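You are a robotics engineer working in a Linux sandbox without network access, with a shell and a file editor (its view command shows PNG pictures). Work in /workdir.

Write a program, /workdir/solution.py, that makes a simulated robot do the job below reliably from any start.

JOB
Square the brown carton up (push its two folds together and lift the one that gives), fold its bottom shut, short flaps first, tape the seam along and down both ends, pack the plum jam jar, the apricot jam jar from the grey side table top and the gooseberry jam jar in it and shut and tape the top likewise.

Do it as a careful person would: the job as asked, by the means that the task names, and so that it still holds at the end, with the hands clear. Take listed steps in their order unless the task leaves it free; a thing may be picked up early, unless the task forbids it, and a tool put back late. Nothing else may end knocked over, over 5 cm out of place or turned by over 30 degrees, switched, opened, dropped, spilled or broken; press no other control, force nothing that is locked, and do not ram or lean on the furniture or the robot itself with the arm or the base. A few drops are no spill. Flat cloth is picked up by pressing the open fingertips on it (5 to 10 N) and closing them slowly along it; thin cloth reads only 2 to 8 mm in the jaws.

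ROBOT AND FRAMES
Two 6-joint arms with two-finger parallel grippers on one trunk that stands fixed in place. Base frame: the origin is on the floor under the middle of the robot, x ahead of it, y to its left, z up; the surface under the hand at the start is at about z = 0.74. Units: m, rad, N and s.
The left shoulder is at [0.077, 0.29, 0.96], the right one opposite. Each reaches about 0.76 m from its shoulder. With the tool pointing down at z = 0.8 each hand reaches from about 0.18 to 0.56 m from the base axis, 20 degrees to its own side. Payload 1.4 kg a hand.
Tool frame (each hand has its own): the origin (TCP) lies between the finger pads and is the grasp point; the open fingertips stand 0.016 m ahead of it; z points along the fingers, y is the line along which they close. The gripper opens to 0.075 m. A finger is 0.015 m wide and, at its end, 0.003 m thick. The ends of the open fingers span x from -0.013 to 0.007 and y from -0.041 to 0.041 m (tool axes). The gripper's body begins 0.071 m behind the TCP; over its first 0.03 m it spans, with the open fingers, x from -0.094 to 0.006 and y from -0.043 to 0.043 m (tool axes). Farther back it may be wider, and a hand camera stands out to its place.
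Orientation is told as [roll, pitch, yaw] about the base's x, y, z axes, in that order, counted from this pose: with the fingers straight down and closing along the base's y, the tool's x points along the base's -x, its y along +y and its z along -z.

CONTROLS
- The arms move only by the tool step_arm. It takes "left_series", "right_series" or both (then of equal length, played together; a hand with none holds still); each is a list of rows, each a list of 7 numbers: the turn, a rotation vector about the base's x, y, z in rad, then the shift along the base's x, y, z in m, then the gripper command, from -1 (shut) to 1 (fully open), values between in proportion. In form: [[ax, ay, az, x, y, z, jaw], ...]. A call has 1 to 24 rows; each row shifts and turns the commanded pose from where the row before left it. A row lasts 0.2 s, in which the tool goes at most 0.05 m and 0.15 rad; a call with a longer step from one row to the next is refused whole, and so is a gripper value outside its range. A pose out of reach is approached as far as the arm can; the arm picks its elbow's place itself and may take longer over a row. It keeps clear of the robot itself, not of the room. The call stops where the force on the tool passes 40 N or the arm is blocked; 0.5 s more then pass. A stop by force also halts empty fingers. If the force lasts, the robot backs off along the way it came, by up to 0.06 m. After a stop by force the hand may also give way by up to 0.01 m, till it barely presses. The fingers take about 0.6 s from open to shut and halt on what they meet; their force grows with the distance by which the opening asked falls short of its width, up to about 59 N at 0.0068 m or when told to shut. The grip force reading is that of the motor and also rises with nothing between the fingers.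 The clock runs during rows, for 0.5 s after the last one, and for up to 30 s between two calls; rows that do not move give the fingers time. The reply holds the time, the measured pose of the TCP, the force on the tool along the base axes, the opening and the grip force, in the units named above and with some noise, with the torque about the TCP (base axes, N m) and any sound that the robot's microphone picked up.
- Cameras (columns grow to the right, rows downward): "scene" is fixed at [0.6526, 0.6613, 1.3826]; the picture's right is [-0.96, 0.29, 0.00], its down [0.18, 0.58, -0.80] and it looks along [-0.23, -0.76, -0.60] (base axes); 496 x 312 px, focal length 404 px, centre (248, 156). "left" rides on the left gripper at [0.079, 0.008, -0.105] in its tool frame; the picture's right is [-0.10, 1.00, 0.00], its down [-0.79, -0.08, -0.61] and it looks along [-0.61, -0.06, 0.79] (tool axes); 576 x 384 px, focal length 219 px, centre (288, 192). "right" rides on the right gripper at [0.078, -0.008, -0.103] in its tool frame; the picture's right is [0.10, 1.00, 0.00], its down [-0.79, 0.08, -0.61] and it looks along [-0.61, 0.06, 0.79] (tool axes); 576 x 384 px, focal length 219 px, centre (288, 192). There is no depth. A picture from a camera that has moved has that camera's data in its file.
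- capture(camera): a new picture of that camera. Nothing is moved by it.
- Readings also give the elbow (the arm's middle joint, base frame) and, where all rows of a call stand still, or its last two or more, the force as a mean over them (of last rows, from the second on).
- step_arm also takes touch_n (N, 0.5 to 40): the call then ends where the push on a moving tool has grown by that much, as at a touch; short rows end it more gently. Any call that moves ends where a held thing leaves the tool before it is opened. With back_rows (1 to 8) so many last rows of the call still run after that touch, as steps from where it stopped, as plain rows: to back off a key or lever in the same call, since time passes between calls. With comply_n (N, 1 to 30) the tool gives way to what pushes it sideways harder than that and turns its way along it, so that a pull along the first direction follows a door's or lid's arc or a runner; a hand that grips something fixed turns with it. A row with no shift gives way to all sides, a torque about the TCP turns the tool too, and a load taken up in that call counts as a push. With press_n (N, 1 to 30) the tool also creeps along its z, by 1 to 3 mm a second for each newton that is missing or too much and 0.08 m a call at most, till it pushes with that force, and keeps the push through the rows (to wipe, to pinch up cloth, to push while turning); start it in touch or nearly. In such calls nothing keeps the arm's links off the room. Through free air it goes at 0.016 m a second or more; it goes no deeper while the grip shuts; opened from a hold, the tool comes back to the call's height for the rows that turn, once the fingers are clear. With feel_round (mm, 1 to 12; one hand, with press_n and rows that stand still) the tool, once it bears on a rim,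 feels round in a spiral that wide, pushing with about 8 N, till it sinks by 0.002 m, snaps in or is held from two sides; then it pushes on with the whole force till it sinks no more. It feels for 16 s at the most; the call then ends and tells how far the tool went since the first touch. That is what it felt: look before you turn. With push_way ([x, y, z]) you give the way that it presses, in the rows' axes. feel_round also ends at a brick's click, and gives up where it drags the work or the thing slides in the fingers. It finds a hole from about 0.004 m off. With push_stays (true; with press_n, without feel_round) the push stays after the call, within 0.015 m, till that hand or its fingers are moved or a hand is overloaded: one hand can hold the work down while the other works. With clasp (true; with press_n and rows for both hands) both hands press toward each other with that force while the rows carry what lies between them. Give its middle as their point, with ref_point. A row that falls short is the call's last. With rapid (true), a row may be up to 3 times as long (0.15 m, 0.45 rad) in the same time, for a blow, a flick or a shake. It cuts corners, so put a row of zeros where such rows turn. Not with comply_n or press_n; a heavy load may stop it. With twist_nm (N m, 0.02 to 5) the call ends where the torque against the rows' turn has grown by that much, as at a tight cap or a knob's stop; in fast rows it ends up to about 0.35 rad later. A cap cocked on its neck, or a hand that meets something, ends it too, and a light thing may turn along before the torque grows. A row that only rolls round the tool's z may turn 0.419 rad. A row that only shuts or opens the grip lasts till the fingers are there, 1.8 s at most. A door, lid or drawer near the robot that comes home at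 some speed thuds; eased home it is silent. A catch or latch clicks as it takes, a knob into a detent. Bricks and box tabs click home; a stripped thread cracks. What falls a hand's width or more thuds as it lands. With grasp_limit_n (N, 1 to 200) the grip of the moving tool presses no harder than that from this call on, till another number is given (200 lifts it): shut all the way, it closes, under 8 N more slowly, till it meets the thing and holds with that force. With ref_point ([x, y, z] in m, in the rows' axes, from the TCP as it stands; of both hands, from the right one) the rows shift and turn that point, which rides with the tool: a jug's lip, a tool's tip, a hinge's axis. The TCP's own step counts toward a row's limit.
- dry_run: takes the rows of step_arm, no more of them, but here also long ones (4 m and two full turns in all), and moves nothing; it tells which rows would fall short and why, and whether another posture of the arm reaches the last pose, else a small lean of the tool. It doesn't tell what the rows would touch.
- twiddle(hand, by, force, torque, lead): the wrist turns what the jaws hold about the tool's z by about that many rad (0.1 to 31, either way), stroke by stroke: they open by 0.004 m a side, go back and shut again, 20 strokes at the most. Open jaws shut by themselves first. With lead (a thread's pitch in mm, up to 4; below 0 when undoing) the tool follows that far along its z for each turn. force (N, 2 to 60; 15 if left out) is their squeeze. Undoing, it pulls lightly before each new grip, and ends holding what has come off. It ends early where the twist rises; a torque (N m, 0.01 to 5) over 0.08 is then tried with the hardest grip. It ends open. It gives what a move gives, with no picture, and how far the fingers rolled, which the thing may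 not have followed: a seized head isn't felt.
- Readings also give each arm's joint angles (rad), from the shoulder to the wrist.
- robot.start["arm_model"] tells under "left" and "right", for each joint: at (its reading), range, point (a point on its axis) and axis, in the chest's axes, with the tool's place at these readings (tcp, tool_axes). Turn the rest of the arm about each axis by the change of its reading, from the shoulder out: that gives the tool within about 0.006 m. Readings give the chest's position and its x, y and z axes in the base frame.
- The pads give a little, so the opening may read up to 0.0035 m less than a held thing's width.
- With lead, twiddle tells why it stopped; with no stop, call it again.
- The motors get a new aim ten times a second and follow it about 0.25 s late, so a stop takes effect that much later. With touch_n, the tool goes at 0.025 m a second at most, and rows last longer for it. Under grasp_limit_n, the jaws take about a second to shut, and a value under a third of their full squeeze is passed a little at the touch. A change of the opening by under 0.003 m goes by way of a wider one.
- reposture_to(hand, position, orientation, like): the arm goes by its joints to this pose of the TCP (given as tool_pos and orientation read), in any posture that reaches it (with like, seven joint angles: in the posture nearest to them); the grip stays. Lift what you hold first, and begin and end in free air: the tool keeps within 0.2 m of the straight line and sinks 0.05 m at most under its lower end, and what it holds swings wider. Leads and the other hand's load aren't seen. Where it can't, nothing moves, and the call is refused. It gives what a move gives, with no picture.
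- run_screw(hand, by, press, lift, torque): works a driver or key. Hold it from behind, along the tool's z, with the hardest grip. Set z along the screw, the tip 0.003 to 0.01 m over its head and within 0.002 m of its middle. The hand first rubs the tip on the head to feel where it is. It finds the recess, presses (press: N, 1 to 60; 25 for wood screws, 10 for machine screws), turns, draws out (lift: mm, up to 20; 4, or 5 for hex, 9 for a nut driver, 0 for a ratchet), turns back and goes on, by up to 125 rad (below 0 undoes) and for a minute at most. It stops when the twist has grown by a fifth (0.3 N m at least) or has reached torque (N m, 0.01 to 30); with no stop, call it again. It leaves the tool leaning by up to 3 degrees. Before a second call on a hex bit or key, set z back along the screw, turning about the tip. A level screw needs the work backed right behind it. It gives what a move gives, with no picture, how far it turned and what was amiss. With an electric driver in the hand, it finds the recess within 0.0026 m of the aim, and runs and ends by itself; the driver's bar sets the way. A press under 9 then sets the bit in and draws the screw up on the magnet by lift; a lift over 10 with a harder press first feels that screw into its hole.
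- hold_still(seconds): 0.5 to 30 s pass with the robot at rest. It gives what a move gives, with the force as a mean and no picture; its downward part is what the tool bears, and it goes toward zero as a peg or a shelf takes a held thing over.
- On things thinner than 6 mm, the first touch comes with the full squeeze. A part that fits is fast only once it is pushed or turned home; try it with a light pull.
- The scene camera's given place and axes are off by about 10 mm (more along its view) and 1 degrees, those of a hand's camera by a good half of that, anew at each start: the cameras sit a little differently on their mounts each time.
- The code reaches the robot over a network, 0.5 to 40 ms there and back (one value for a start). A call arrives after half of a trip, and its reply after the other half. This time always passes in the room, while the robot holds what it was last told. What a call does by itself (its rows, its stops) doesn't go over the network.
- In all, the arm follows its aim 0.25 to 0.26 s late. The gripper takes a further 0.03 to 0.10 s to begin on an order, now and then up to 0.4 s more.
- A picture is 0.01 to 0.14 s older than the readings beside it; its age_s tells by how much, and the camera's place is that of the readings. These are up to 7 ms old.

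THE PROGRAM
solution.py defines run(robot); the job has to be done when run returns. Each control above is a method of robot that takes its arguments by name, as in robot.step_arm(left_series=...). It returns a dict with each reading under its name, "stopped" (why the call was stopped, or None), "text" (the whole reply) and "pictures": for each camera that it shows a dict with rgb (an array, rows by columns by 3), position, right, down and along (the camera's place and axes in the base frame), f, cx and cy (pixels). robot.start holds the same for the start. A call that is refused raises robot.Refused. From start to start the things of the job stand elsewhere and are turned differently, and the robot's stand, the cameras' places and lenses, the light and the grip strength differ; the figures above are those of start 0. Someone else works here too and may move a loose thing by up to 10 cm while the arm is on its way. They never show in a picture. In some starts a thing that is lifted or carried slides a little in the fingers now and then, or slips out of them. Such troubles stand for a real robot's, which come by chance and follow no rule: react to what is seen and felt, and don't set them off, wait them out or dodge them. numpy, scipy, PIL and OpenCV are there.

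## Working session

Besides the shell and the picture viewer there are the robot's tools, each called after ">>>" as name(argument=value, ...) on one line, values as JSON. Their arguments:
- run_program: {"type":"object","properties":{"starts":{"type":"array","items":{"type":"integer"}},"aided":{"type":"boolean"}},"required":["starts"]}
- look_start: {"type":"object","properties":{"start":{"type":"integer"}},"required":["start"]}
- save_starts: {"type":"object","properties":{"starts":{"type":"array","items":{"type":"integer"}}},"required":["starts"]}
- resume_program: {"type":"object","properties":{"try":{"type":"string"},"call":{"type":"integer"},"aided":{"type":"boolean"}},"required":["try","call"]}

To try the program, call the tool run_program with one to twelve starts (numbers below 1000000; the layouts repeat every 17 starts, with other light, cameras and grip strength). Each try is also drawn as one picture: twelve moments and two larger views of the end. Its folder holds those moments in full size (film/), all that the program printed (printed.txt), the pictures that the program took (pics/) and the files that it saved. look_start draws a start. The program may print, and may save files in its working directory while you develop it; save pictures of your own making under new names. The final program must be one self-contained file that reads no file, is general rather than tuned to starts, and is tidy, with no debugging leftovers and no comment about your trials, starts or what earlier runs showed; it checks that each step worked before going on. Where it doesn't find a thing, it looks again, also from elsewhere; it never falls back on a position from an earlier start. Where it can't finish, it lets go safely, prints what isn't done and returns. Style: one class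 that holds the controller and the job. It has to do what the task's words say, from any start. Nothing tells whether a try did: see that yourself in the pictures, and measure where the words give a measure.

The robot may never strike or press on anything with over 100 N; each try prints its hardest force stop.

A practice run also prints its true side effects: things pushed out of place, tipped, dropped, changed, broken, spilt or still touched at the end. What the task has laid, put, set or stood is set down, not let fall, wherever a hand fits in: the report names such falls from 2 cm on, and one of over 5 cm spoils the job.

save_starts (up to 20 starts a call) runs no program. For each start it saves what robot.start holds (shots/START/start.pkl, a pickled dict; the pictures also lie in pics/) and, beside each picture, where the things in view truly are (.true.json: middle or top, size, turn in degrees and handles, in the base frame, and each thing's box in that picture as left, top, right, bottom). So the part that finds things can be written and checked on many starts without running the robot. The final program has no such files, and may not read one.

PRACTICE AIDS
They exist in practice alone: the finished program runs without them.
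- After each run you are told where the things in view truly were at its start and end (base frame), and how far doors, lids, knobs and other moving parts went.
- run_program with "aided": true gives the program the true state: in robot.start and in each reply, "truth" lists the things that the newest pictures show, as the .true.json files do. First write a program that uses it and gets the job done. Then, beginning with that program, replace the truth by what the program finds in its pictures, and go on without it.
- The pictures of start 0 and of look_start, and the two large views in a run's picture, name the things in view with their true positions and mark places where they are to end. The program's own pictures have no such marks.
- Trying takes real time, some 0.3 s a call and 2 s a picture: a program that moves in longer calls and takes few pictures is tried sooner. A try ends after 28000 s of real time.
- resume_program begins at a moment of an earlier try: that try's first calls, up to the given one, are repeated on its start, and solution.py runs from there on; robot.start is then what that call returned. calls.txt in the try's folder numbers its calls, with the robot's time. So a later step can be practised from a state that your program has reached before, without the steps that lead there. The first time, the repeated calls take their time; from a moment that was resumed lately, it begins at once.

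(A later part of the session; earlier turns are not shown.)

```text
Trying again: the plum slipped out of the fingers.
Done: the carton holds 3 jars and is taped at both ends.

start 53: the program ran to its end; ended at 1292 s after 713 calls; force stops 0; side effects: none; picture: runs/088_start53/film.png
truly, at the start (base frame, m): plum jam jar middle [0.383, 0.275, 0.771], turned 109.0 degrees; brown carton inside top [0.395, 0.121, 0.813], turned -103.0 degrees; apricot jam jar middle [0.593, 0.385, 0.771], turned 123.0 degrees; gooseberry jam jar middle [0.34, 0.402, 0.771], turned 23.0 degrees; brown carton back bottom flap middle [0.323, -0.006, 0.751], turned to 0.0 degrees (shut 90.0, open 0.0); brown carton right bottom flap middle [0.32, -0.036, 0.744], turned to -0.0 degrees (shut 90.0, open 0.0); brown carton back wall middle [0.404, -0.025, 0.751], turned to 178.0 degrees (shut 90.0, open 0.0); brown carton right wall middle [0.398, -0.055, 0.744], turned to 2.0 degrees (shut 90.0, open 0.0); brown carton front bottom flap middle [0.355, 0.13, 0.742], turned to 0.0 degrees (shut 90.0, open 0.0); brown carton left bottom flap middle [0.365, 0.158, 0.748], turned to 0.0 degrees (shut 90.0, open 0.0); brown carton back top flap middle [0.486, -0.044, 0.751], turned to 0.0 degrees (shut 90.0, open 0.0); brown carton right top flap middle [0.475, -0.073, 0.744], turned to -0.0 degrees (shut 90.0, open 0.0); brown carton left wall middle [0.443, 0.14, 0.748], turned to 2.0 degrees (shut 90.0, open 0.0); brown carton front top flap middle [0.518, 0.092, 0.742], turned to 0.0 degrees (shut 90.0, open 0.0); brown carton left top flap middle [0.521, 0.122, 0.748], turned to 0.0 degrees (shut 90.0, open 0.0); red tape gun middle [0.439, -0.239, 0.769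], turned 8.0 degrees
truly, at the end (base frame, m): brown carton middle [0.482, -0.034, 0.79], turned -46.0 degrees; brown carton back wall middle [0.382, -0.137, 0.79], turned to 92.7 degrees (shut 90.0, open 0.0); brown carton back top flap middle [0.408, -0.112, 0.838], turned to 90.1 degrees (shut 90.0, open 0.0); dish cloth middle [0.07, 0.719, 0.915], its own corners [[0.038, 0.695, 0.901], [0.091, 0.643, 0.903], [0.173, 0.76, 0.901], [-0.041, 0.786, 0.901]], 39% lying open; brown carton right top flap middle [0.477, -0.134, 0.834], turned to 90.8 degrees (shut 90.0, open 0.0); red tape gun middle [0.561, -0.284, 0.769], turned 68.0 degrees; brown carton right wall middle [0.502, -0.159, 0.79], turned to 87.3 degrees (shut 90.0, open 0.0); brown carton back bottom flap middle [0.408, -0.112, 0.742], turned to 90.0 degrees (shut 90.0, open 0.0); brown carton left top flap middle [0.388, -0.036, 0.834], turned to 90.0 degrees (shut 90.0, open 0.0); brown carton front top flap middle [0.456, -0.058, 0.838], turned to 90.3 degrees (shut 90.0, open 0.0)
truly, parts that move: brown carton back bottom flap turns from 90 (shut) to 0 (open) degrees: 0 at the start, -12.8 to 90.4 on the way, 90 at the end; brown carton right bottom flap turns from 90 (shut) to 0 (open) degrees: -0 at the start, -0 to 150.7 on the way, 89.7 at the end; brown carton back wall turns from 90 (shut) to 0 (open) degrees: 178 at the start, 45.9 to 178 on the way, 92.7 at the end; brown carton right wall turns from 90 (shut) to 0 (open) degrees: 2 at the start, 2 to 134.1 on the way, 87.3 at the end; brown carton front bottom flap turns from 90 (shut) to 0 (open) degrees: 0 at the start, -0.1 to 90.4 on the way, 90 at the end; brown carton left bottom flap turns from 90 (shut) to 0 (open) degrees: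 0 at the start, 0 to 153.8 on the way, 89.7 at the end; brown carton back top flap turns from 90 (shut) to 0 (open) degrees: 0 at the start, -1.5 to 90.4 on the way, 90.1 at the end; brown carton right top flap turns from 90 (shut) to 0 (open) degrees: -0 at the start, -0.6 to 154.2 on the way, 90.8 at the end
Trying again: the gooseberry slipped out of the fingers.
Done: the carton holds 3 jars and is taped at both ends.

start 54: the program ran to its end; ended at 1287 s after 737 calls; force stops 0; side effects: none; picture: runs/088_start54/film.png
truly, at the start (base frame, m): brown carton middle [0.428, -0.301, 0.742], turned -135.0 degrees; plum jam jar middle [0.672, -0.165, 0.771], turned -136.0 degrees; brown carton inside top [0.398, -0.271, 0.813], turned -135.0 degrees; apricot jam jar middle [0.735, -0.262, 0.771], turned -2.0 degrees; gooseberry jam jar middle [0.721, -0.091, 0.771], turned 157.0 degrees; brown carton back wall middle [0.329, -0.399, 0.751], turned to 178.0 degrees (shut 90.0, open 0.0); brown carton back bottom flap middle [0.27, -0.34, 0.751], turned to 0.0 degrees (shut 90.0, open 0.0); brown carton right bottom flap middle [0.251, -0.364, 0.744], turned to -0.0 degrees (shut 90.0, open 0.0); brown carton back top flap middle [0.388, -0.459, 0.751], turned to 0.0 degrees (shut 90.0, open 0.0); brown carton front bottom flap middle [0.369, -0.241, 0.742], turned to 0.0 degrees (shut 90.0, open 0.0); brown carton left wall middle [0.449, -0.279, 0.748], turned to 2.0 degrees (shut 90.0, open 0.0); brown carton left bottom flap middle [0.393, -0.223, 0.748], turned to 0.0 degrees (shut 90.0, open 0.0); brown carton front top flap middle [0.487, -0.36, 0.742], turned to 0.0 degrees (shut 90.0, open 0.0); brown carton left top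 flap middle [0.506, -0.336, 0.748], turned to 0.0 degrees (shut 90.0, open 0.0); red tape gun middle [0.237, -0.617, 0.769], turned -39.0 degrees; carton leaflet middle [0.597, -0.568, 0.873], turned -135.0 degrees
truly, at the end (base frame, m): brown carton middle [0.506, -0.154, 0.79], turned -51.0 degrees; brown carton back wall middle [0.398, -0.248, 0.79], turned to 92.7 degrees (shut 90.0, open 0.0); brown carton back top flap middle [0.426, -0.226, 0.838], turned to 90.1 degrees (shut 90.0, open 0.0); red tape gun middle [0.206, -0.65, 0.769], turned 5.0 degrees; brown carton right top flap middle [0.492, -0.254, 0.834], turned to 90.6 degrees (shut 90.0, open 0.0); brown carton left top flap middle [0.412, -0.149, 0.834], turned to 89.9 degrees (shut 90.0, open 0.0); brown carton front top flap middle [0.478, -0.176, 0.838], turned to 90.3 degrees (shut 90.0, open 0.0); brown carton left wall middle [0.388, -0.122, 0.79], turned to 87.3 degrees (shut 90.0, open 0.0); carton leaflet middle [0.597, -0.568, 0.873], turned -135.0 degrees
truly, parts that move: brown carton back wall turns from 90 (shut) to 0 (open) degrees: 178 at the start, 45.3 to 178 on the way, 92.7 at the end; brown carton back bottom flap turns from 90 (shut) to 0 (open) degrees: 0 at the start, -6.3 to 90.4 on the way, 90 at the end; brown carton right bottom flap turns from 90 (shut) to 0 (open) degrees: -0 at the start, -0 to 154.9 on the way, 89.7 at the end; brown carton back top flap turns from 90 (shut) to 0 (open) degrees: 0 at the start, -6.9 to 90.4 on the way, 90.1 at the end; brown carton front bottom flap turns from 90 (shut) to 0 (open) degrees: 0 at the start, -0.1 to 90.4 on the way, 90 at the end; brown carton left wall turns from 90 (shut) to 0 (open) degrees: 2 at the start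, 2 to 134.7 on the way, 87.3 at the end; brown carton left bottom flap turns from 90 (shut) to 0 (open) degrees: 0 at the start, 0 to 154.5 on the way, 89.7 at the end; brown carton front top flap turns from 90 (shut) to 0 (open) degrees: 0 at the start, -1 to 90.3 on the way, 90.3 at the end
Done: the carton holds 3 jars and is taped at both ends.

start 56: the program ran to its end; ended at 1309 s after 746 calls; force stops 0; side effects: none; picture: runs/088_start56/film.png
truly, at the start (base frame, m): brown carton middle [0.315, -0.321, 0.742], turned -133.0 degrees; plum jam jar middle [0.542, -0.253, 0.771], turned -81.0 degrees; brown carton inside top [0.284, -0.292, 0.813], turned -133.0 degrees; apricot jam jar middle [0.47, -0.18, 0.771], turned -118.0 degrees; gooseberry jam jar middle [0.606, -0.074, 0.771], turned -56.0 degrees; brown carton left wall middle [0.335, -0.299, 0.748], turned to 2.0 degrees (shut 90.0, open 0.0); brown carton left bottom flap middle [0.277, -0.245, 0.748], turned to 0.0 degrees (shut 90.0, open 0.0); brown carton front bottom flap middle [0.254, -0.264, 0.742], turned to 0.0 degrees (shut 90.0, open 0.0); brown carton left top flap middle [0.393, -0.354, 0.748], turned to 0.0 degrees (shut 90.0, open 0.0); brown carton front top flap middle [0.376, -0.379, 0.742], turned to 0.0 degrees (shut 90.0, open 0.0); brown carton back wall middle [0.219, -0.423, 0.751], turned to 178.0 degrees (shut 90.0, open 0.0); brown carton back bottom flap middle [0.158, -0.366, 0.751], turned to 0.0 degrees (shut 90.0, open 0.0); brown carton back top flap middle [0.28, -0.481, 0.751], turned to 0.0 degrees (shut 90.0, open 0.0); carton leaflet middle [0.508, -0.559, 0.873], turned -134.0 degrees; red tape gun middle [0.11, -0.567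, 0.769], turned -39.0 degrees
truly, at the end (base frame, m): brown carton middle [0.374, -0.187, 0.79], turned 130.0 degrees; red tape gun middle [0.087, -0.59, 0.769], turned -20.0 degrees; carton leaflet middle [0.508, -0.559, 0.873], turned -134.0 degrees; brown carton front top flap middle [0.401, -0.164, 0.838], turned to 90.2 degrees (shut 90.0, open 0.0); brown carton left top flap middle [0.468, -0.19, 0.833], turned to 91.5 degrees (shut 90.0, open 0.0); brown carton right top flap middle [0.385, -0.087, 0.834], turned to 89.9 degrees (shut 90.0, open 0.0); brown carton back top flap middle [0.452, -0.112, 0.838], turned to 90.2 degrees (shut 90.0, open 0.0); brown carton right wall middle [0.36, -0.061, 0.79], turned to 87.2 degrees (shut 90.0, open 0.0); light switch rocker middle [0.554, -0.695, 1.193], turned to 7.0 degrees (shut -7.0, open 7.0)
truly, parts that move: brown carton left wall turns from 90 (shut) to 0 (open) degrees: 2 at the start, 2 to 134.2 on the way, 87.2 at the end; brown carton left bottom flap turns from 90 (shut) to 0 (open) degrees: 0 at the start, 0 to 154.1 on the way, 90.7 at the end; brown carton front bottom flap turns from 90 (shut) to 0 (open) degrees: 0 at the start, -2 to 90.5 on the way, 90 at the end; brown carton left top flap turns from 90 (shut) to 0 (open) degrees: 0 at the start, 0 to 152.8 on the way, 91.5 at the end; brown carton front top flap turns from 90 (shut) to 0 (open) degrees: 0 at the start, 0 to 90.4 on the way, 90.2 at the end; brown carton back wall turns from 90 (shut) to 0 (open) degrees: 178 at the start, 45.8 to 178 on the way, 92.8 at the end; brown carton back bottom flap turns from 90 (shut) to 0 (open) degrees: 0 at the start, -4.1 to 90.4 on the way, 90 at the end; brown carton back top flap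 turns from 90 (shut) to 0 (open) degrees: 0 at the start, -1.8 to 90.3 on the way, 90.2 at the end
Done: the carton holds 3 jars and is taped at both ends.

start 57: the program ran to its end; ended at 1424 s after 799 calls; force stops 0; side effects: none; picture: runs/088_start57/film.png
truly, at the start (base frame, m): brown carton middle [0.257, -0.168, 0.742], turned -133.0 degrees; plum jam jar middle [0.366, -0.002, 0.771], turned -140.0 degrees; brown carton inside top [0.226, -0.139, 0.813], turned -133.0 degrees; apricot jam jar middle [0.605, -0.09, 0.771], turned -138.0 degrees; gooseberry jam jar middle [0.486, -0.129, 0.771], turned 179.0 degrees; brown carton front top flap middle [0.319, -0.225, 0.742], turned to 0.0 degrees (shut 90.0, open 0.0); brown carton left top flap middle [0.336, -0.2, 0.748], turned to 0.0 degrees (shut 90.0, open 0.0); brown carton back top flap middle [0.223, -0.327, 0.751], turned to 0.0 degrees (shut 90.0, open 0.0); brown carton left wall middle [0.278, -0.146, 0.748], turned to 2.0 degrees (shut 90.0, open 0.0); brown carton back wall middle [0.162, -0.27, 0.751], turned to 178.0 degrees (shut 90.0, open 0.0); carton leaflet middle [0.445, -0.421, 0.873], turned -133.0 degrees; brown carton left bottom flap middle [0.219, -0.091, 0.748], turned to 0.0 degrees (shut 90.0, open 0.0); brown carton front bottom flap middle [0.196, -0.111, 0.742], turned to 0.0 degrees (shut 90.0, open 0.0); brown carton back bottom flap middle [0.101, -0.213, 0.751], turned to 0.0 degrees (shut 90.0, open 0.0); red tape gun middle [0.116, -0.524, 0.769], turned -40.0 degrees
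truly, at the end (base frame, m): brown carton middle [0.432, -0.004, 0.79], turned -47.0 degrees; carton leaflet middle [0.449, -0.426, 0.873], turned -134.0 degrees; red tape gun middle [0.123, -0.552, 0.769], turned -13.0 degrees; light switch rocker middle [0.519, -0.589, 1.193], turned to 7.0 degrees (shut -7.0, open 7.0); brown carton back wall middle [0.331, -0.107, 0.79], turned to 92.8 degrees (shut 90.0, open 0.0); brown carton back top flap middle [0.357, -0.083, 0.838], turned to 90.2 degrees (shut 90.0, open 0.0); brown carton right top flap middle [0.426, -0.105, 0.833], turned to 91.9 degrees (shut 90.0, open 0.0); brown carton right wall middle [0.451, -0.13, 0.79], turned to 87.2 degrees (shut 90.0, open 0.0); brown carton left wall middle [0.312, 0.019, 0.79], turned to 87.2 degrees (shut 90.0, open 0.0); brown carton left top flap middle [0.338, -0.006, 0.834], turned to 89.9 degrees (shut 90.0, open 0.0)
truly, parts that move: brown carton front top flap turns from 90 (shut) to 0 (open) degrees: 0 at the start, -1.3 to 90.3 on the way, 90.3 at the end; brown carton left top flap turns from 90 (shut) to 0 (open) degrees: 0 at the start, -1.9 to 102.5 on the way, 89.9 at the end; brown carton back top flap turns from 90 (shut) to 0 (open) degrees: 0 at the start, -3 to 90.4 on the way, 90.2 at the end; brown carton left wall turns from 90 (shut) to 0 (open) degrees: 2 at the start, 2 to 135 on the way, 87.2 at the end; brown carton back wall turns from 90 (shut) to 0 (open) degrees: 178 at the start, 45 to 178 on the way, 92.8 at the end; brown carton left bottom flap turns from 90 (shut) to 0 (open) degrees: 0 at the start, 0 to 153.2 on the way, 89.7 at the end; brown carton front bottom flap turns from 90 (shut) to 0 (open) degrees: 0 at the start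, -0.1 to 90.4 on the way, 90 at the end; brown carton back bottom flap turns from 90 (shut) to 0 (open) degrees: 0 at the start, -9.7 to 90.4 on the way, 90 at the end
Trying again: the carton slipped from between the fingertips.
Done: the carton holds 3 jars and is taped at both ends.

start 60: the program ran to its end; ended at 1285 s after 719 calls; force stops 0; side effects: none; picture: runs/088_start60/film.png
truly, at the start (base frame, m): brown carton middle [0.463, -0.194, 0.742], turned -135.0 degrees; plum jam jar middle [0.6, -0.095, 0.771], turned 144.0 degrees; brown carton inside top [0.433, -0.165, 0.813], turned -135.0 degrees; apricot jam jar middle [0.771, -0.179, 0.771], turned 136.0 degrees; gooseberry jam jar middle [0.723, -0.094, 0.771], turned -141.0 degrees; brown carton back wall middle [0.364, -0.293, 0.751], turned to 178.0 degrees (shut 90.0, open 0.0); brown carton back bottom flap middle [0.305, -0.234, 0.751], turned to 0.0 degrees (shut 90.0, open 0.0); brown carton right bottom flap middle [0.286, -0.258, 0.744], turned to -0.0 degrees (shut 90.0, open 0.0); brown carton back top flap middle [0.424, -0.353, 0.751], turned to 0.0 degrees (shut 90.0, open 0.0); brown carton front bottom flap middle [0.404, -0.135, 0.742], turned to 0.0 degrees (shut 90.0, open 0.0); red tape gun middle [0.272, -0.511, 0.769], turned -39.0 degrees; brown carton left wall middle [0.484, -0.173, 0.748], turned to 2.0 degrees (shut 90.0, open 0.0); brown carton front top flap middle [0.522, -0.254, 0.742], turned to 0.0 degrees (shut 90.0, open 0.0); brown carton left bottom flap middle [0.428, -0.117, 0.748], turned to 0.0 degrees (shut 90.0, open 0.0); brown carton left top flap middle [0.541, -0.23, 0.748], turned to 0.0 degrees (shut 90.0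, open 0.0); carton leaflet middle [0.632, -0.462, 0.873], turned -135.0 degrees
truly, at the end (base frame, m): brown carton middle [0.397, -0.192, 0.79], turned 134.0 degrees; red tape gun middle [0.249, -0.548, 0.769], turned 5.0 degrees; brown carton front top flap middle [0.423, -0.168, 0.838], turned to 90.3 degrees (shut 90.0, open 0.0); brown carton left top flap middle [0.492, -0.189, 0.833], turned to 91.8 degrees (shut 90.0, open 0.0); brown carton right top flap middle [0.402, -0.092, 0.834], turned to 90.0 degrees (shut 90.0, open 0.0); brown carton back top flap middle [0.47, -0.113, 0.838], turned to 90.3 degrees (shut 90.0, open 0.0); carton leaflet middle [0.635, -0.463, 0.873], turned -134.0 degrees; brown carton right wall middle [0.376, -0.067, 0.79], turned to 87.3 degrees (shut 90.0, open 0.0); brown carton back wall middle [0.496, -0.088, 0.79], turned to 92.7 degrees (shut 90.0, open 0.0)
truly, parts that move: brown carton back wall turns from 90 (shut) to 0 (open) degrees: 178 at the start, 45.8 to 178 on the way, 92.7 at the end; brown carton back bottom flap turns from 90 (shut) to 0 (open) degrees: 0 at the start, -4.2 to 90.4 on the way, 90 at the end; brown carton right bottom flap turns from 90 (shut) to 0 (open) degrees: -0 at the start, -0 to 151.5 on the way, 89.7 at the end; brown carton back top flap turns from 90 (shut) to 0 (open) degrees: 0 at the start, -3 to 90.3 on the way, 90.3 at the end; brown carton front bottom flap turns from 90 (shut) to 0 (open) degrees: 0 at the start, -0.5 to 90.4 on the way, 90 at the end; brown carton left wall turns from 90 (shut) to 0 (open) degrees: 2 at the start, 2 to 134.2 on the way, 87.3 at the end; brown carton front top flap turns from 90 (shut) to 0 (open) degrees: 0 at the start, -0.5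 to 90.4 on the way, 90.3 at the end; brown carton left bottom flap turns from 90 (shut) to 0 (open) degrees: 0 at the start, 0 to 157.1 on the way, 90.6 at the end
Done: the carton holds 3 jars and is taped at both ends.

start 61: the program ran to its end; ended at 1340 s after 749 calls; force stops 0; side effects: none; picture: runs/088_start61/film.png
truly, at the start (base frame, m): brown carton middle [0.428, -0.301, 0.742], turned -135.0 degrees; plum jam jar middle [0.648, -0.273, 0.771], turned 22.0 degrees; brown carton inside top [0.398, -0.271, 0.813], turned -135.0 degrees; apricot jam jar middle [0.618, -0.1, 0.771], turned 148.0 degrees; gooseberry jam jar middle [0.745, -0.19, 0.771], turned -95.0 degrees; brown carton back wall middle [0.329, -0.399, 0.751], turned to 178.0 degrees (shut 90.0, open 0.0); brown carton back top flap middle [0.388, -0.459, 0.751], turned to 0.0 degrees (shut 90.0, open 0.0); brown carton back bottom flap middle [0.27, -0.34, 0.751], turned to 0.0 degrees (shut 90.0, open 0.0); brown carton right bottom flap middle [0.251, -0.364, 0.744], turned to -0.0 degrees (shut 90.0, open 0.0); brown carton front top flap middle [0.487, -0.36, 0.742], turned to 0.0 degrees (shut 90.0, open 0.0); brown carton left wall middle [0.449, -0.279, 0.748], turned to 2.0 degrees (shut 90.0, open 0.0); brown carton front bottom flap middle [0.369, -0.241, 0.742], turned to 0.0 degrees (shut 90.0, open 0.0); brown carton left top flap middle [0.506, -0.336, 0.748], turned to 0.0 degrees (shut 90.0, open 0.0); brown carton left bottom flap middle [0.393, -0.223, 0.748], turned to 0.0 degrees (shut 90.0, open 0.0); red tape gun middle [0.237, -0.617, 0.769], turned -39.0 degrees; carton leaflet middle [0.597, -0.568, 0.873], turned -135.0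 degrees
truly, at the end (base frame, m): brown carton middle [0.508, -0.15, 0.79], turned -51.0 degrees; brown carton back top flap middle [0.428, -0.223, 0.838], turned to 90.2 degrees (shut 90.0, open 0.0); brown carton back wall middle [0.4, -0.245, 0.79], turned to 92.8 degrees (shut 90.0, open 0.0); red tape gun middle [0.212, -0.647, 0.769], turned 4.0 degrees; brown carton left top flap middle [0.414, -0.145, 0.834], turned to 90.0 degrees (shut 90.0, open 0.0); brown carton front top flap middle [0.48, -0.173, 0.838], turned to 90.3 degrees (shut 90.0, open 0.0); brown carton left wall middle [0.39, -0.118, 0.79], turned to 87.2 degrees (shut 90.0, open 0.0); carton leaflet middle [0.597, -0.568, 0.873], turned -135.0 degrees
truly, parts that move: brown carton back wall turns from 90 (shut) to 0 (open) degrees: 178 at the start, 45.6 to 178 on the way, 92.8 at the end; brown carton back top flap turns from 90 (shut) to 0 (open) degrees: 0 at the start, -1.1 to 90.4 on the way, 90.2 at the end; brown carton back bottom flap turns from 90 (shut) to 0 (open) degrees: 0 at the start, -6.5 to 90.5 on the way, 90 at the end; brown carton right bottom flap turns from 90 (shut) to 0 (open) degrees: -0 at the start, -0 to 153.9 on the way, 89.9 at the end; brown carton front top flap turns from 90 (shut) to 0 (open) degrees: 0 at the start, -2.8 to 90.3 on the way, 90.3 at the end; brown carton left wall turns from 90 (shut) to 0 (open) degrees: 2 at the start, 2 to 134.4 on the way, 87.2 at the end; brown carton front bottom flap turns from 90 (shut) to 0 (open) degrees: 0 at the start, -0.1 to 90.5 on the way, 90 at the end; brown carton left top flap turns from 90 (shut) to 0 (open) degrees: 0 at the start, -4.4 to 99.2 on the way, 90 at the end
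Done: the carton holds 3 jars and is taped at both ends.

start 63: the program ran to its end; ended at 1404 s after 794 calls; force stops 0; side effects: none; picture: runs/088_start63/film.png
truly, at the start (base frame, m): brown carton middle [0.334, -0.172, 0.742], turned -148.0 degrees; plum jam jar middle [0.463, 0.022, 0.771], turned -134.0 degrees; brown carton inside top [0.312, -0.137, 0.813], turned -148.0 degrees; apricot jam jar middle [0.606, -0.069, 0.771], turned 139.0 degrees; gooseberry jam jar middle [0.46, -0.079, 0.771], turned -151.0 degrees; carton leaflet middle [0.529, -0.408, 0.873], turned -134.0 degrees; brown carton left top flap middle [0.402, -0.224, 0.748], turned to 0.0 degrees (shut 90.0, open 0.0); brown carton front top flap middle [0.379, -0.243, 0.742], turned to 0.0 degrees (shut 90.0, open 0.0); brown carton back top flap middle [0.261, -0.318, 0.751], turned to 0.0 degrees (shut 90.0, open 0.0); brown carton left wall middle [0.36, -0.156, 0.748], turned to 2.0 degrees (shut 90.0, open 0.0); brown carton left bottom flap middle [0.317, -0.089, 0.748], turned to 0.0 degrees (shut 90.0, open 0.0); brown carton front bottom flap middle [0.289, -0.102, 0.742], turned to 0.0 degrees (shut 90.0, open 0.0); brown carton back wall middle [0.216, -0.247, 0.751], turned to 178.0 degrees (shut 90.0, open 0.0); brown carton back bottom flap middle [0.171, -0.176, 0.751], turned to 0.0 degrees (shut 90.0, open 0.0); red tape gun middle [0.127, -0.445, 0.769], turned -39.0 degrees
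truly, at the end (base frame, m): brown carton middle [0.471, -0.032, 0.79], turned -44.0 degrees; red tape gun middle [0.164, -0.55, 0.769], turned -5.0 degrees; carton leaflet middle [0.534, -0.412, 0.873], turned -132.0 degrees; brown carton back wall middle [0.375, -0.139, 0.79], turned to 92.8 degrees (shut 90.0, open 0.0); brown carton back top flap middle [0.4, -0.114, 0.838], turned to 90.1 degrees (shut 90.0, open 0.0); light switch rocker middle [0.519, -0.589, 1.193], turned to 7.0 degrees (shut -7.0, open 7.0); brown carton right top flap middle [0.469, -0.133, 0.833], turned to 91.4 degrees (shut 90.0, open 0.0); brown carton right wall middle [0.496, -0.157, 0.79], turned to 87.2 degrees (shut 90.0, open 0.0); brown carton left top flap middle [0.377, -0.038, 0.834], turned to 90.0 degrees (shut 90.0, open 0.0); brown carton front top flap middle [0.446, -0.057, 0.838], turned to 90.3 degrees (shut 90.0, open 0.0)
truly, parts that move: brown carton left top flap turns from 90 (shut) to 0 (open) degrees: 0 at the start, -1.3 to 105.1 on the way, 90 at the end; brown carton front top flap turns from 90 (shut) to 0 (open) degrees: 0 at the start, -1.5 to 90.3 on the way, 90.3 at the end; brown carton back top flap turns from 90 (shut) to 0 (open) degrees: 0 at the start, -1.2 to 90.4 on the way, 90.1 at the end; brown carton left wall turns from 90 (shut) to 0 (open) degrees: 2 at the start, 2 to 133.2 on the way, 87.2 at the end; brown carton left bottom flap turns from 90 (shut) to 0 (open) degrees: 0 at the start, 0 to 153.4 on the way, 89.7 at the end; brown carton front bottom flap turns from 90 (shut) to 0 (open) degrees: 0 at the start, -0.1 to 90.4 on the way, 90 at the end; brown carton back wall turns from 90 (shut) to 0 (open) degrees: 178 at the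 start, 46.8 to 178 on the way, 92.8 at the end; brown carton back bottom flap turns from 90 (shut) to 0 (open) degrees: 0 at the start, -1.4 to 90.5 on the way, 90 at the end
Trying again: the gooseberry slipped out of the fingers.
Done: the carton holds 3 jars and is taped at both ends.

start 64: the program ran to its end; ended at 869 s after 564 calls; force stops 0; side effects: none; picture: runs/088_start64/film.png
truly, at the start (base frame, m): plum jam jar middle [0.52, -0.158, 0.771], turned 118.0 degrees; brown carton inside top [0.393, -0.25, 0.813], turned -153.0 degrees; apricot jam jar middle [0.651, -0.068, 0.771], turned 84.0 degrees; gooseberry jam jar middle [0.761, -0.177, 0.771], turned 13.0 degrees; brown carton back bottom flap middle [0.249, -0.275, 0.751], turned to 0.0 degrees (shut 90.0, open 0.0); brown carton back wall middle [0.286, -0.35, 0.751], turned to 178.0 degrees (shut 90.0, open 0.0); brown carton right bottom flap middle [0.224, -0.292, 0.744], turned to -0.0 degrees (shut 90.0, open 0.0); brown carton front bottom flap middle [0.374, -0.212, 0.742], turned to 0.0 degrees (shut 90.0, open 0.0); brown carton left bottom flap middle [0.403, -0.202, 0.748], turned to 0.0 degrees (shut 90.0, open 0.0); brown carton left wall middle [0.439, -0.274, 0.748], turned to 2.0 degrees (shut 90.0, open 0.0); brown carton back top flap middle [0.324, -0.425, 0.751], turned to 0.0 degrees (shut 90.0, open 0.0); brown carton front top flap middle [0.449, -0.362, 0.742], turned to 0.0 degrees (shut 90.0, open 0.0); brown carton left top flap middle [0.474, -0.345, 0.748], turned to 0.0 degrees (shut 90.0, open 0.0); red tape gun middle [0.221, -0.568, 0.769], turned -31.0 degrees
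truly, at the end (base frame, m): brown carton middle [0.412, -0.226, 0.859], turned 154.0 degrees; plum jam jar middle [0.604, 0.03, 0.771], turned 132.0 degrees; brown carton inside top [0.381, -0.291, 0.901], turned 154.0 degrees; apricot jam jar middle [0.682, -0.036, 0.771], turned 97.0 degrees; gooseberry jam jar middle [0.761, -0.177, 0.771], turned 13.0 degrees; brown carton back bottom flap middle [0.356, -0.327, 0.928], turned to 53.3 degrees (shut 90.0, open 0.0); brown carton back wall middle [0.343, -0.352, 0.859], turned to 92.7 degrees (shut 90.0, open 0.0); brown carton right bottom flap middle [0.318, -0.261, 0.901], turned to 93.3 degrees (shut 90.0, open 0.0); brown carton left bottom flap middle [0.438, -0.317, 0.902], turned to 91.2 degrees (shut 90.0, open 0.0); brown carton right wall middle [0.286, -0.244, 0.859], turned to 87.3 degrees (shut 90.0, open 0.0); brown carton front bottom flap middle [0.404, -0.243, 0.938], turned to 30.9 degrees (shut 90.0, open 0.0); brown carton back top flap middle [0.343, -0.352, 0.775], turned to 1.4 degrees (shut 90.0, open 0.0); brown carton right top flap middle [0.286, -0.244, 0.779], turned to -0.0 degrees (shut 90.0, open 0.0); red tape gun middle [0.194, -0.617, 0.769], turned -6.0 degrees; brown carton front top flap middle [0.412, -0.226, 0.775], turned to 0.1 degrees (shut 90.0, open 0.0); carton leaflet middle [0.597, -0.568, 0.873], turned -135.0 degrees
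truly, parts that move: brown carton back bottom flap turns from 90 (shut) to 0 (open) degrees: 0 at the start, -6.9 to 90.4 on the way, 53.3 at the end; brown carton back wall turns from 90 (shut) to 0 (open) degrees: 178 at the start, 46.5 to 178 on the way, 92.7 at the end; brown carton right bottom flap turns from 90 (shut) to 0 (open) degrees: -0 at the start, -0 to 154.1 on the way, 93.3 at the end; brown carton front bottom flap turns from 90 (shut) to 0 (open) degrees: 0 at the start, -1.7 to 56.2 on the way, 30.9 at the end; brown carton left bottom flap turns from 90 (shut) to 0 (open) degrees: 0 at the start, 0 to 152.1 on the way, 91.2 at the end; brown carton left wall turns from 90 (shut) to 0 (open) degrees: 2 at the start, 2 to 133.5 on the way, 87.3 at the end; brown carton back top flap turns from 90 (shut) to 0 (open) degrees: 0 at the start, -0.5 to 5.1 on the way, 1.4 at the end; brown carton front top flap turns from 90 (shut) to 0 (open) degrees: 0 at the start, -2.8 to 1.9 on the way, 0.1 at the end
Trying again: the left hand did not come to rest on the shut flaps.
Trying again: a flap does not give.
Trying again: a flap does not give.
Trying again: a flap does not give.
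Stopped: a flap does not give. Not done: shutting and taping the bottom, turning the carton over, packing the plum jam jar, packing the apricot jam jar, packing the gooseberry jam jar, looking at the packed carton, shutting and taping the top.

start 66: the program ran to its end; ended at 1336 s after 758 calls; force stops 0; side effects: none; picture: runs/088_start66/film.png
truly, at the start (base frame, m): brown carton middle [0.428, -0.141, 0.742], turned -141.0 degrees; plum jam jar middle [0.575, -0.079, 0.771], turned -46.0 degrees; brown carton inside top [0.402, -0.109, 0.813], turned -141.0 degrees; apricot jam jar middle [0.416, 0.033, 0.772], turned 118.0 degrees; gooseberry jam jar middle [0.627, -0.14, 0.771], turned 169.0 degrees; brown carton back top flap middle [0.372, -0.294, 0.751], turned to 0.0 degrees (shut 90.0, open 0.0); carton leaflet middle [0.526, -0.427, 0.873], turned -135.0 degrees; brown carton back wall middle [0.319, -0.229, 0.751], turned to 178.0 degrees (shut 90.0, open 0.0); brown carton front top flap middle [0.481, -0.207, 0.742], turned to 0.0 degrees (shut 90.0, open 0.0); brown carton left top flap middle [0.502, -0.185, 0.748], turned to 0.0 degrees (shut 90.0, open 0.0); brown carton left bottom flap middle [0.401, -0.06, 0.748], turned to 0.0 degrees (shut 90.0, open 0.0); brown carton front bottom flap middle [0.375, -0.076, 0.742], turned to -0.0 degrees (shut 90.0, open 0.0); brown carton back bottom flap middle [0.267, -0.164, 0.751], turned to 0.0 degrees (shut 90.0, open 0.0); brown carton left wall middle [0.452, -0.122, 0.748], turned to 2.0 degrees (shut 90.0, open 0.0); red tape gun middle [0.139, -0.442, 0.769], turned -50.0 degrees
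truly, at the end (base frame, m): brown carton middle [0.363, -0.137, 0.79], turned 133.0 degrees; red tape gun middle [0.168, -0.533, 0.769], turned -8.0 degrees; carton leaflet middle [0.528, -0.432, 0.873], turned -134.0 degrees; brown carton front top flap middle [0.39, -0.113, 0.838], turned to 90.3 degrees (shut 90.0, open 0.0); brown carton left top flap middle [0.458, -0.136, 0.833], turned to 91.4 degrees (shut 90.0, open 0.0); light switch rocker middle [0.554, -0.554, 1.193], turned to 7.0 degrees (shut -7.0, open 7.0); brown carton left wall middle [0.483, -0.161, 0.79], turned to 87.3 degrees (shut 90.0, open 0.0); brown carton right top flap middle [0.37, -0.037, 0.834], turned to 90.0 degrees (shut 90.0, open 0.0); brown carton back top flap middle [0.438, -0.06, 0.838], turned to 90.3 degrees (shut 90.0, open 0.0)
truly, parts that move: brown carton back top flap turns from 90 (shut) to 0 (open) degrees: 0 at the start, -1.9 to 90.3 on the way, 90.3 at the end; brown carton back wall turns from 90 (shut) to 0 (open) degrees: 178 at the start, 45 to 178 on the way, 92.7 at the end; brown carton front top flap turns from 90 (shut) to 0 (open) degrees: 0 at the start, -1.5 to 90.4 on the way, 90.3 at the end; brown carton left top flap turns from 90 (shut) to 0 (open) degrees: 0 at the start, -0.1 to 152 on the way, 91.4 at the end; brown carton left bottom flap turns from 90 (shut) to 0 (open) degrees: 0 at the start, 0 to 154 on the way, 89.7 at the end; brown carton front bottom flap turns from 90 (shut) to 0 (open) degrees: -0 at the start, -0.4 to 90.5 on the way, 90 at the end; brown carton back bottom flap turns from 90 (shut) to 0 (open) degrees: 0 at the start, -1.4 to 90.4 on the way, 90 at the end; brown carton left wall turns from 90 (shut) to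 0 (open) degrees: 2 at the start, 2 to 135 on the way, 87.3 at the end
Done: the carton holds 3 jars and is taped at both ends.
```

```bash
cd /workdir; ls runs | tail -15; cmp solution.py bak/solution_087.py && echo same; cat t50.py; ls src
```

```text
085_start51
085_start52
086_start49
088_start44
088_start45
088_start49
088_start53
088_start54
088_start56
088_start57
088_start60
088_start61
088_start63
088_start64
088_start66
same
import sys,glob,os,re
from PIL import Image, ImageDraw
def pics(run):
    L=sorted((int(os.path.basename(p).split('_')[0]),p) for p in glob.glob(run+'/pics/*.png'))
    return L
rows=[]
for run in sys.argv[1:]:
    L=pics(run)
    # tape checks: a left picture after a gap of 30+ that follows a right picture, then a right picture
    found=[]
    for i in range(1,len(L)-1):
        if L[i][0]-L[i-1][0]>=30 and L[i][1].endswith('left.png') and L[i-1][1].endswith('right.png') and L[i+1][1].endswith('right.png') and L[i+1][0]-L[i][0]<8:
            found.append((L[i],L[i+1]))
    print(run,[(a[0],b[0]) for a,b in found])
    rows.append((run,[x for pair in found for x in pair]))
W,H=384,256
n=max(len(r[1]) for r in rows)
im=Image.new('RGB',(W*n,H*len(rows)))
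d=ImageDraw.Draw(im)
for j,(run,L) in enumerate(rows):
    for i,(k,p) in enumerate(L):
        im.paste(Image.open(p).convert('RGB').crop((96,20,480,276)),(i*W,j*H))
        d.text((i*W+3,j*H+3),run[-11:]+' %d'%k,fill=(255,0,0))
im.save('v/m.png')
a_geometry.py
b_things.py
c_motion.py
ca_sight.py
d_carton.py
e_flaps.py
f_tape.py
g_jars.py
h_layout.py
k_job.py
```

```bash
cd /workdir; cat runs/088_start64/printed.txt; ls runs/088_start64 runs/088_start64/film; ls runs/088_start64/pics | grep png | tr '\n' ' '
```

```text
Trying again: the left hand did not come to rest on the shut flaps.
Trying again: a flap does not give.
Trying again: a flap does not give.
Trying again: a flap does not give.
Stopped: a flap does not give. Not done: shutting and taping the bottom, turning the carton over, packing the plum jam jar, packing the apricot jam jar, packing the gooseberry jam jar, looking at the packed carton, shutting and taping the top.
runs/088_start64:
calls.txt
film
film.png
pics
printed.txt
solution.py

runs/088_start64/film:
00_0s.png
01_30s.png
02_67s.png
03_100s.png
04_150s.png
05_189s.png
06_267s.png
07_349s.png
08_484s.png
09_620s.png
10_803s.png
11_869s.png
000_left.png 000_right.png 000_scene.png 005_right.png 009_right.png 012_right.png 016_right.png 021_right.png 025_right.png 029_right.png 034_right.png 041_left.png 045_left.png 048_left.png 052_left.png 055_left.png 059_left.png 062_left.png 066_left.png 070_scene.png 073_right.png 077_left.png 080_left.png 084_left.png 089_right.png 096_right.png 107_right.png 113_right.png 125_right.png 130_right.png 144_right.png 149_right.png 159_left.png 162_right.png 167_right.png 177_left.png 180_right.png 183_right.png 193_left.png 230_left.png 233_right.png 239_right.png 252_left.png 256_right.png 261_left.png 286_left.png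 290_right.png 293_left.png 311_left.png 314_right.png 330_left.png 333_right.png 336_right.png 340_right.png 381_left.png 384_right.png 387_right.png 391_right.png 441_left.png 444_right.png 447_right.png 451_right.png 498_left.png 501_right.png 504_right.png 508_right.png 555_left.png 559_right.png 562_right.png 566_right.png 
```

```bash
cd /workdir; python t50.py runs/088_start45 runs/088_start53 runs/088_start54 runs/088_start56; cp v/m.png v/chk1.png; python t50.py runs/088_start57 runs/088_start60 runs/088_start61 runs/088_start63; cp v/m.png v/chk2.png; python t50.py runs/088_start66 runs/088_start49; cp v/m.png v/chk3.png
```

```text
runs/088_start45 [(514, 517), (884, 887)]
runs/088_start53 [(398, 401), (765, 768)]
runs/088_start54 [(423, 426), (786, 789)]
runs/088_start56 [(463, 467), (798, 801)]
runs/088_start57 [(500, 503), (850, 853)]
runs/088_start60 [(406, 409), (763, 766)]
runs/088_start61 [(429, 432), (800, 803)]
runs/088_start63 [(477, 480), (846, 849)]
runs/088_start66 [(456, 459), (810, 813)]
runs/088_start49 [(484, 487), (820, 823)]
```

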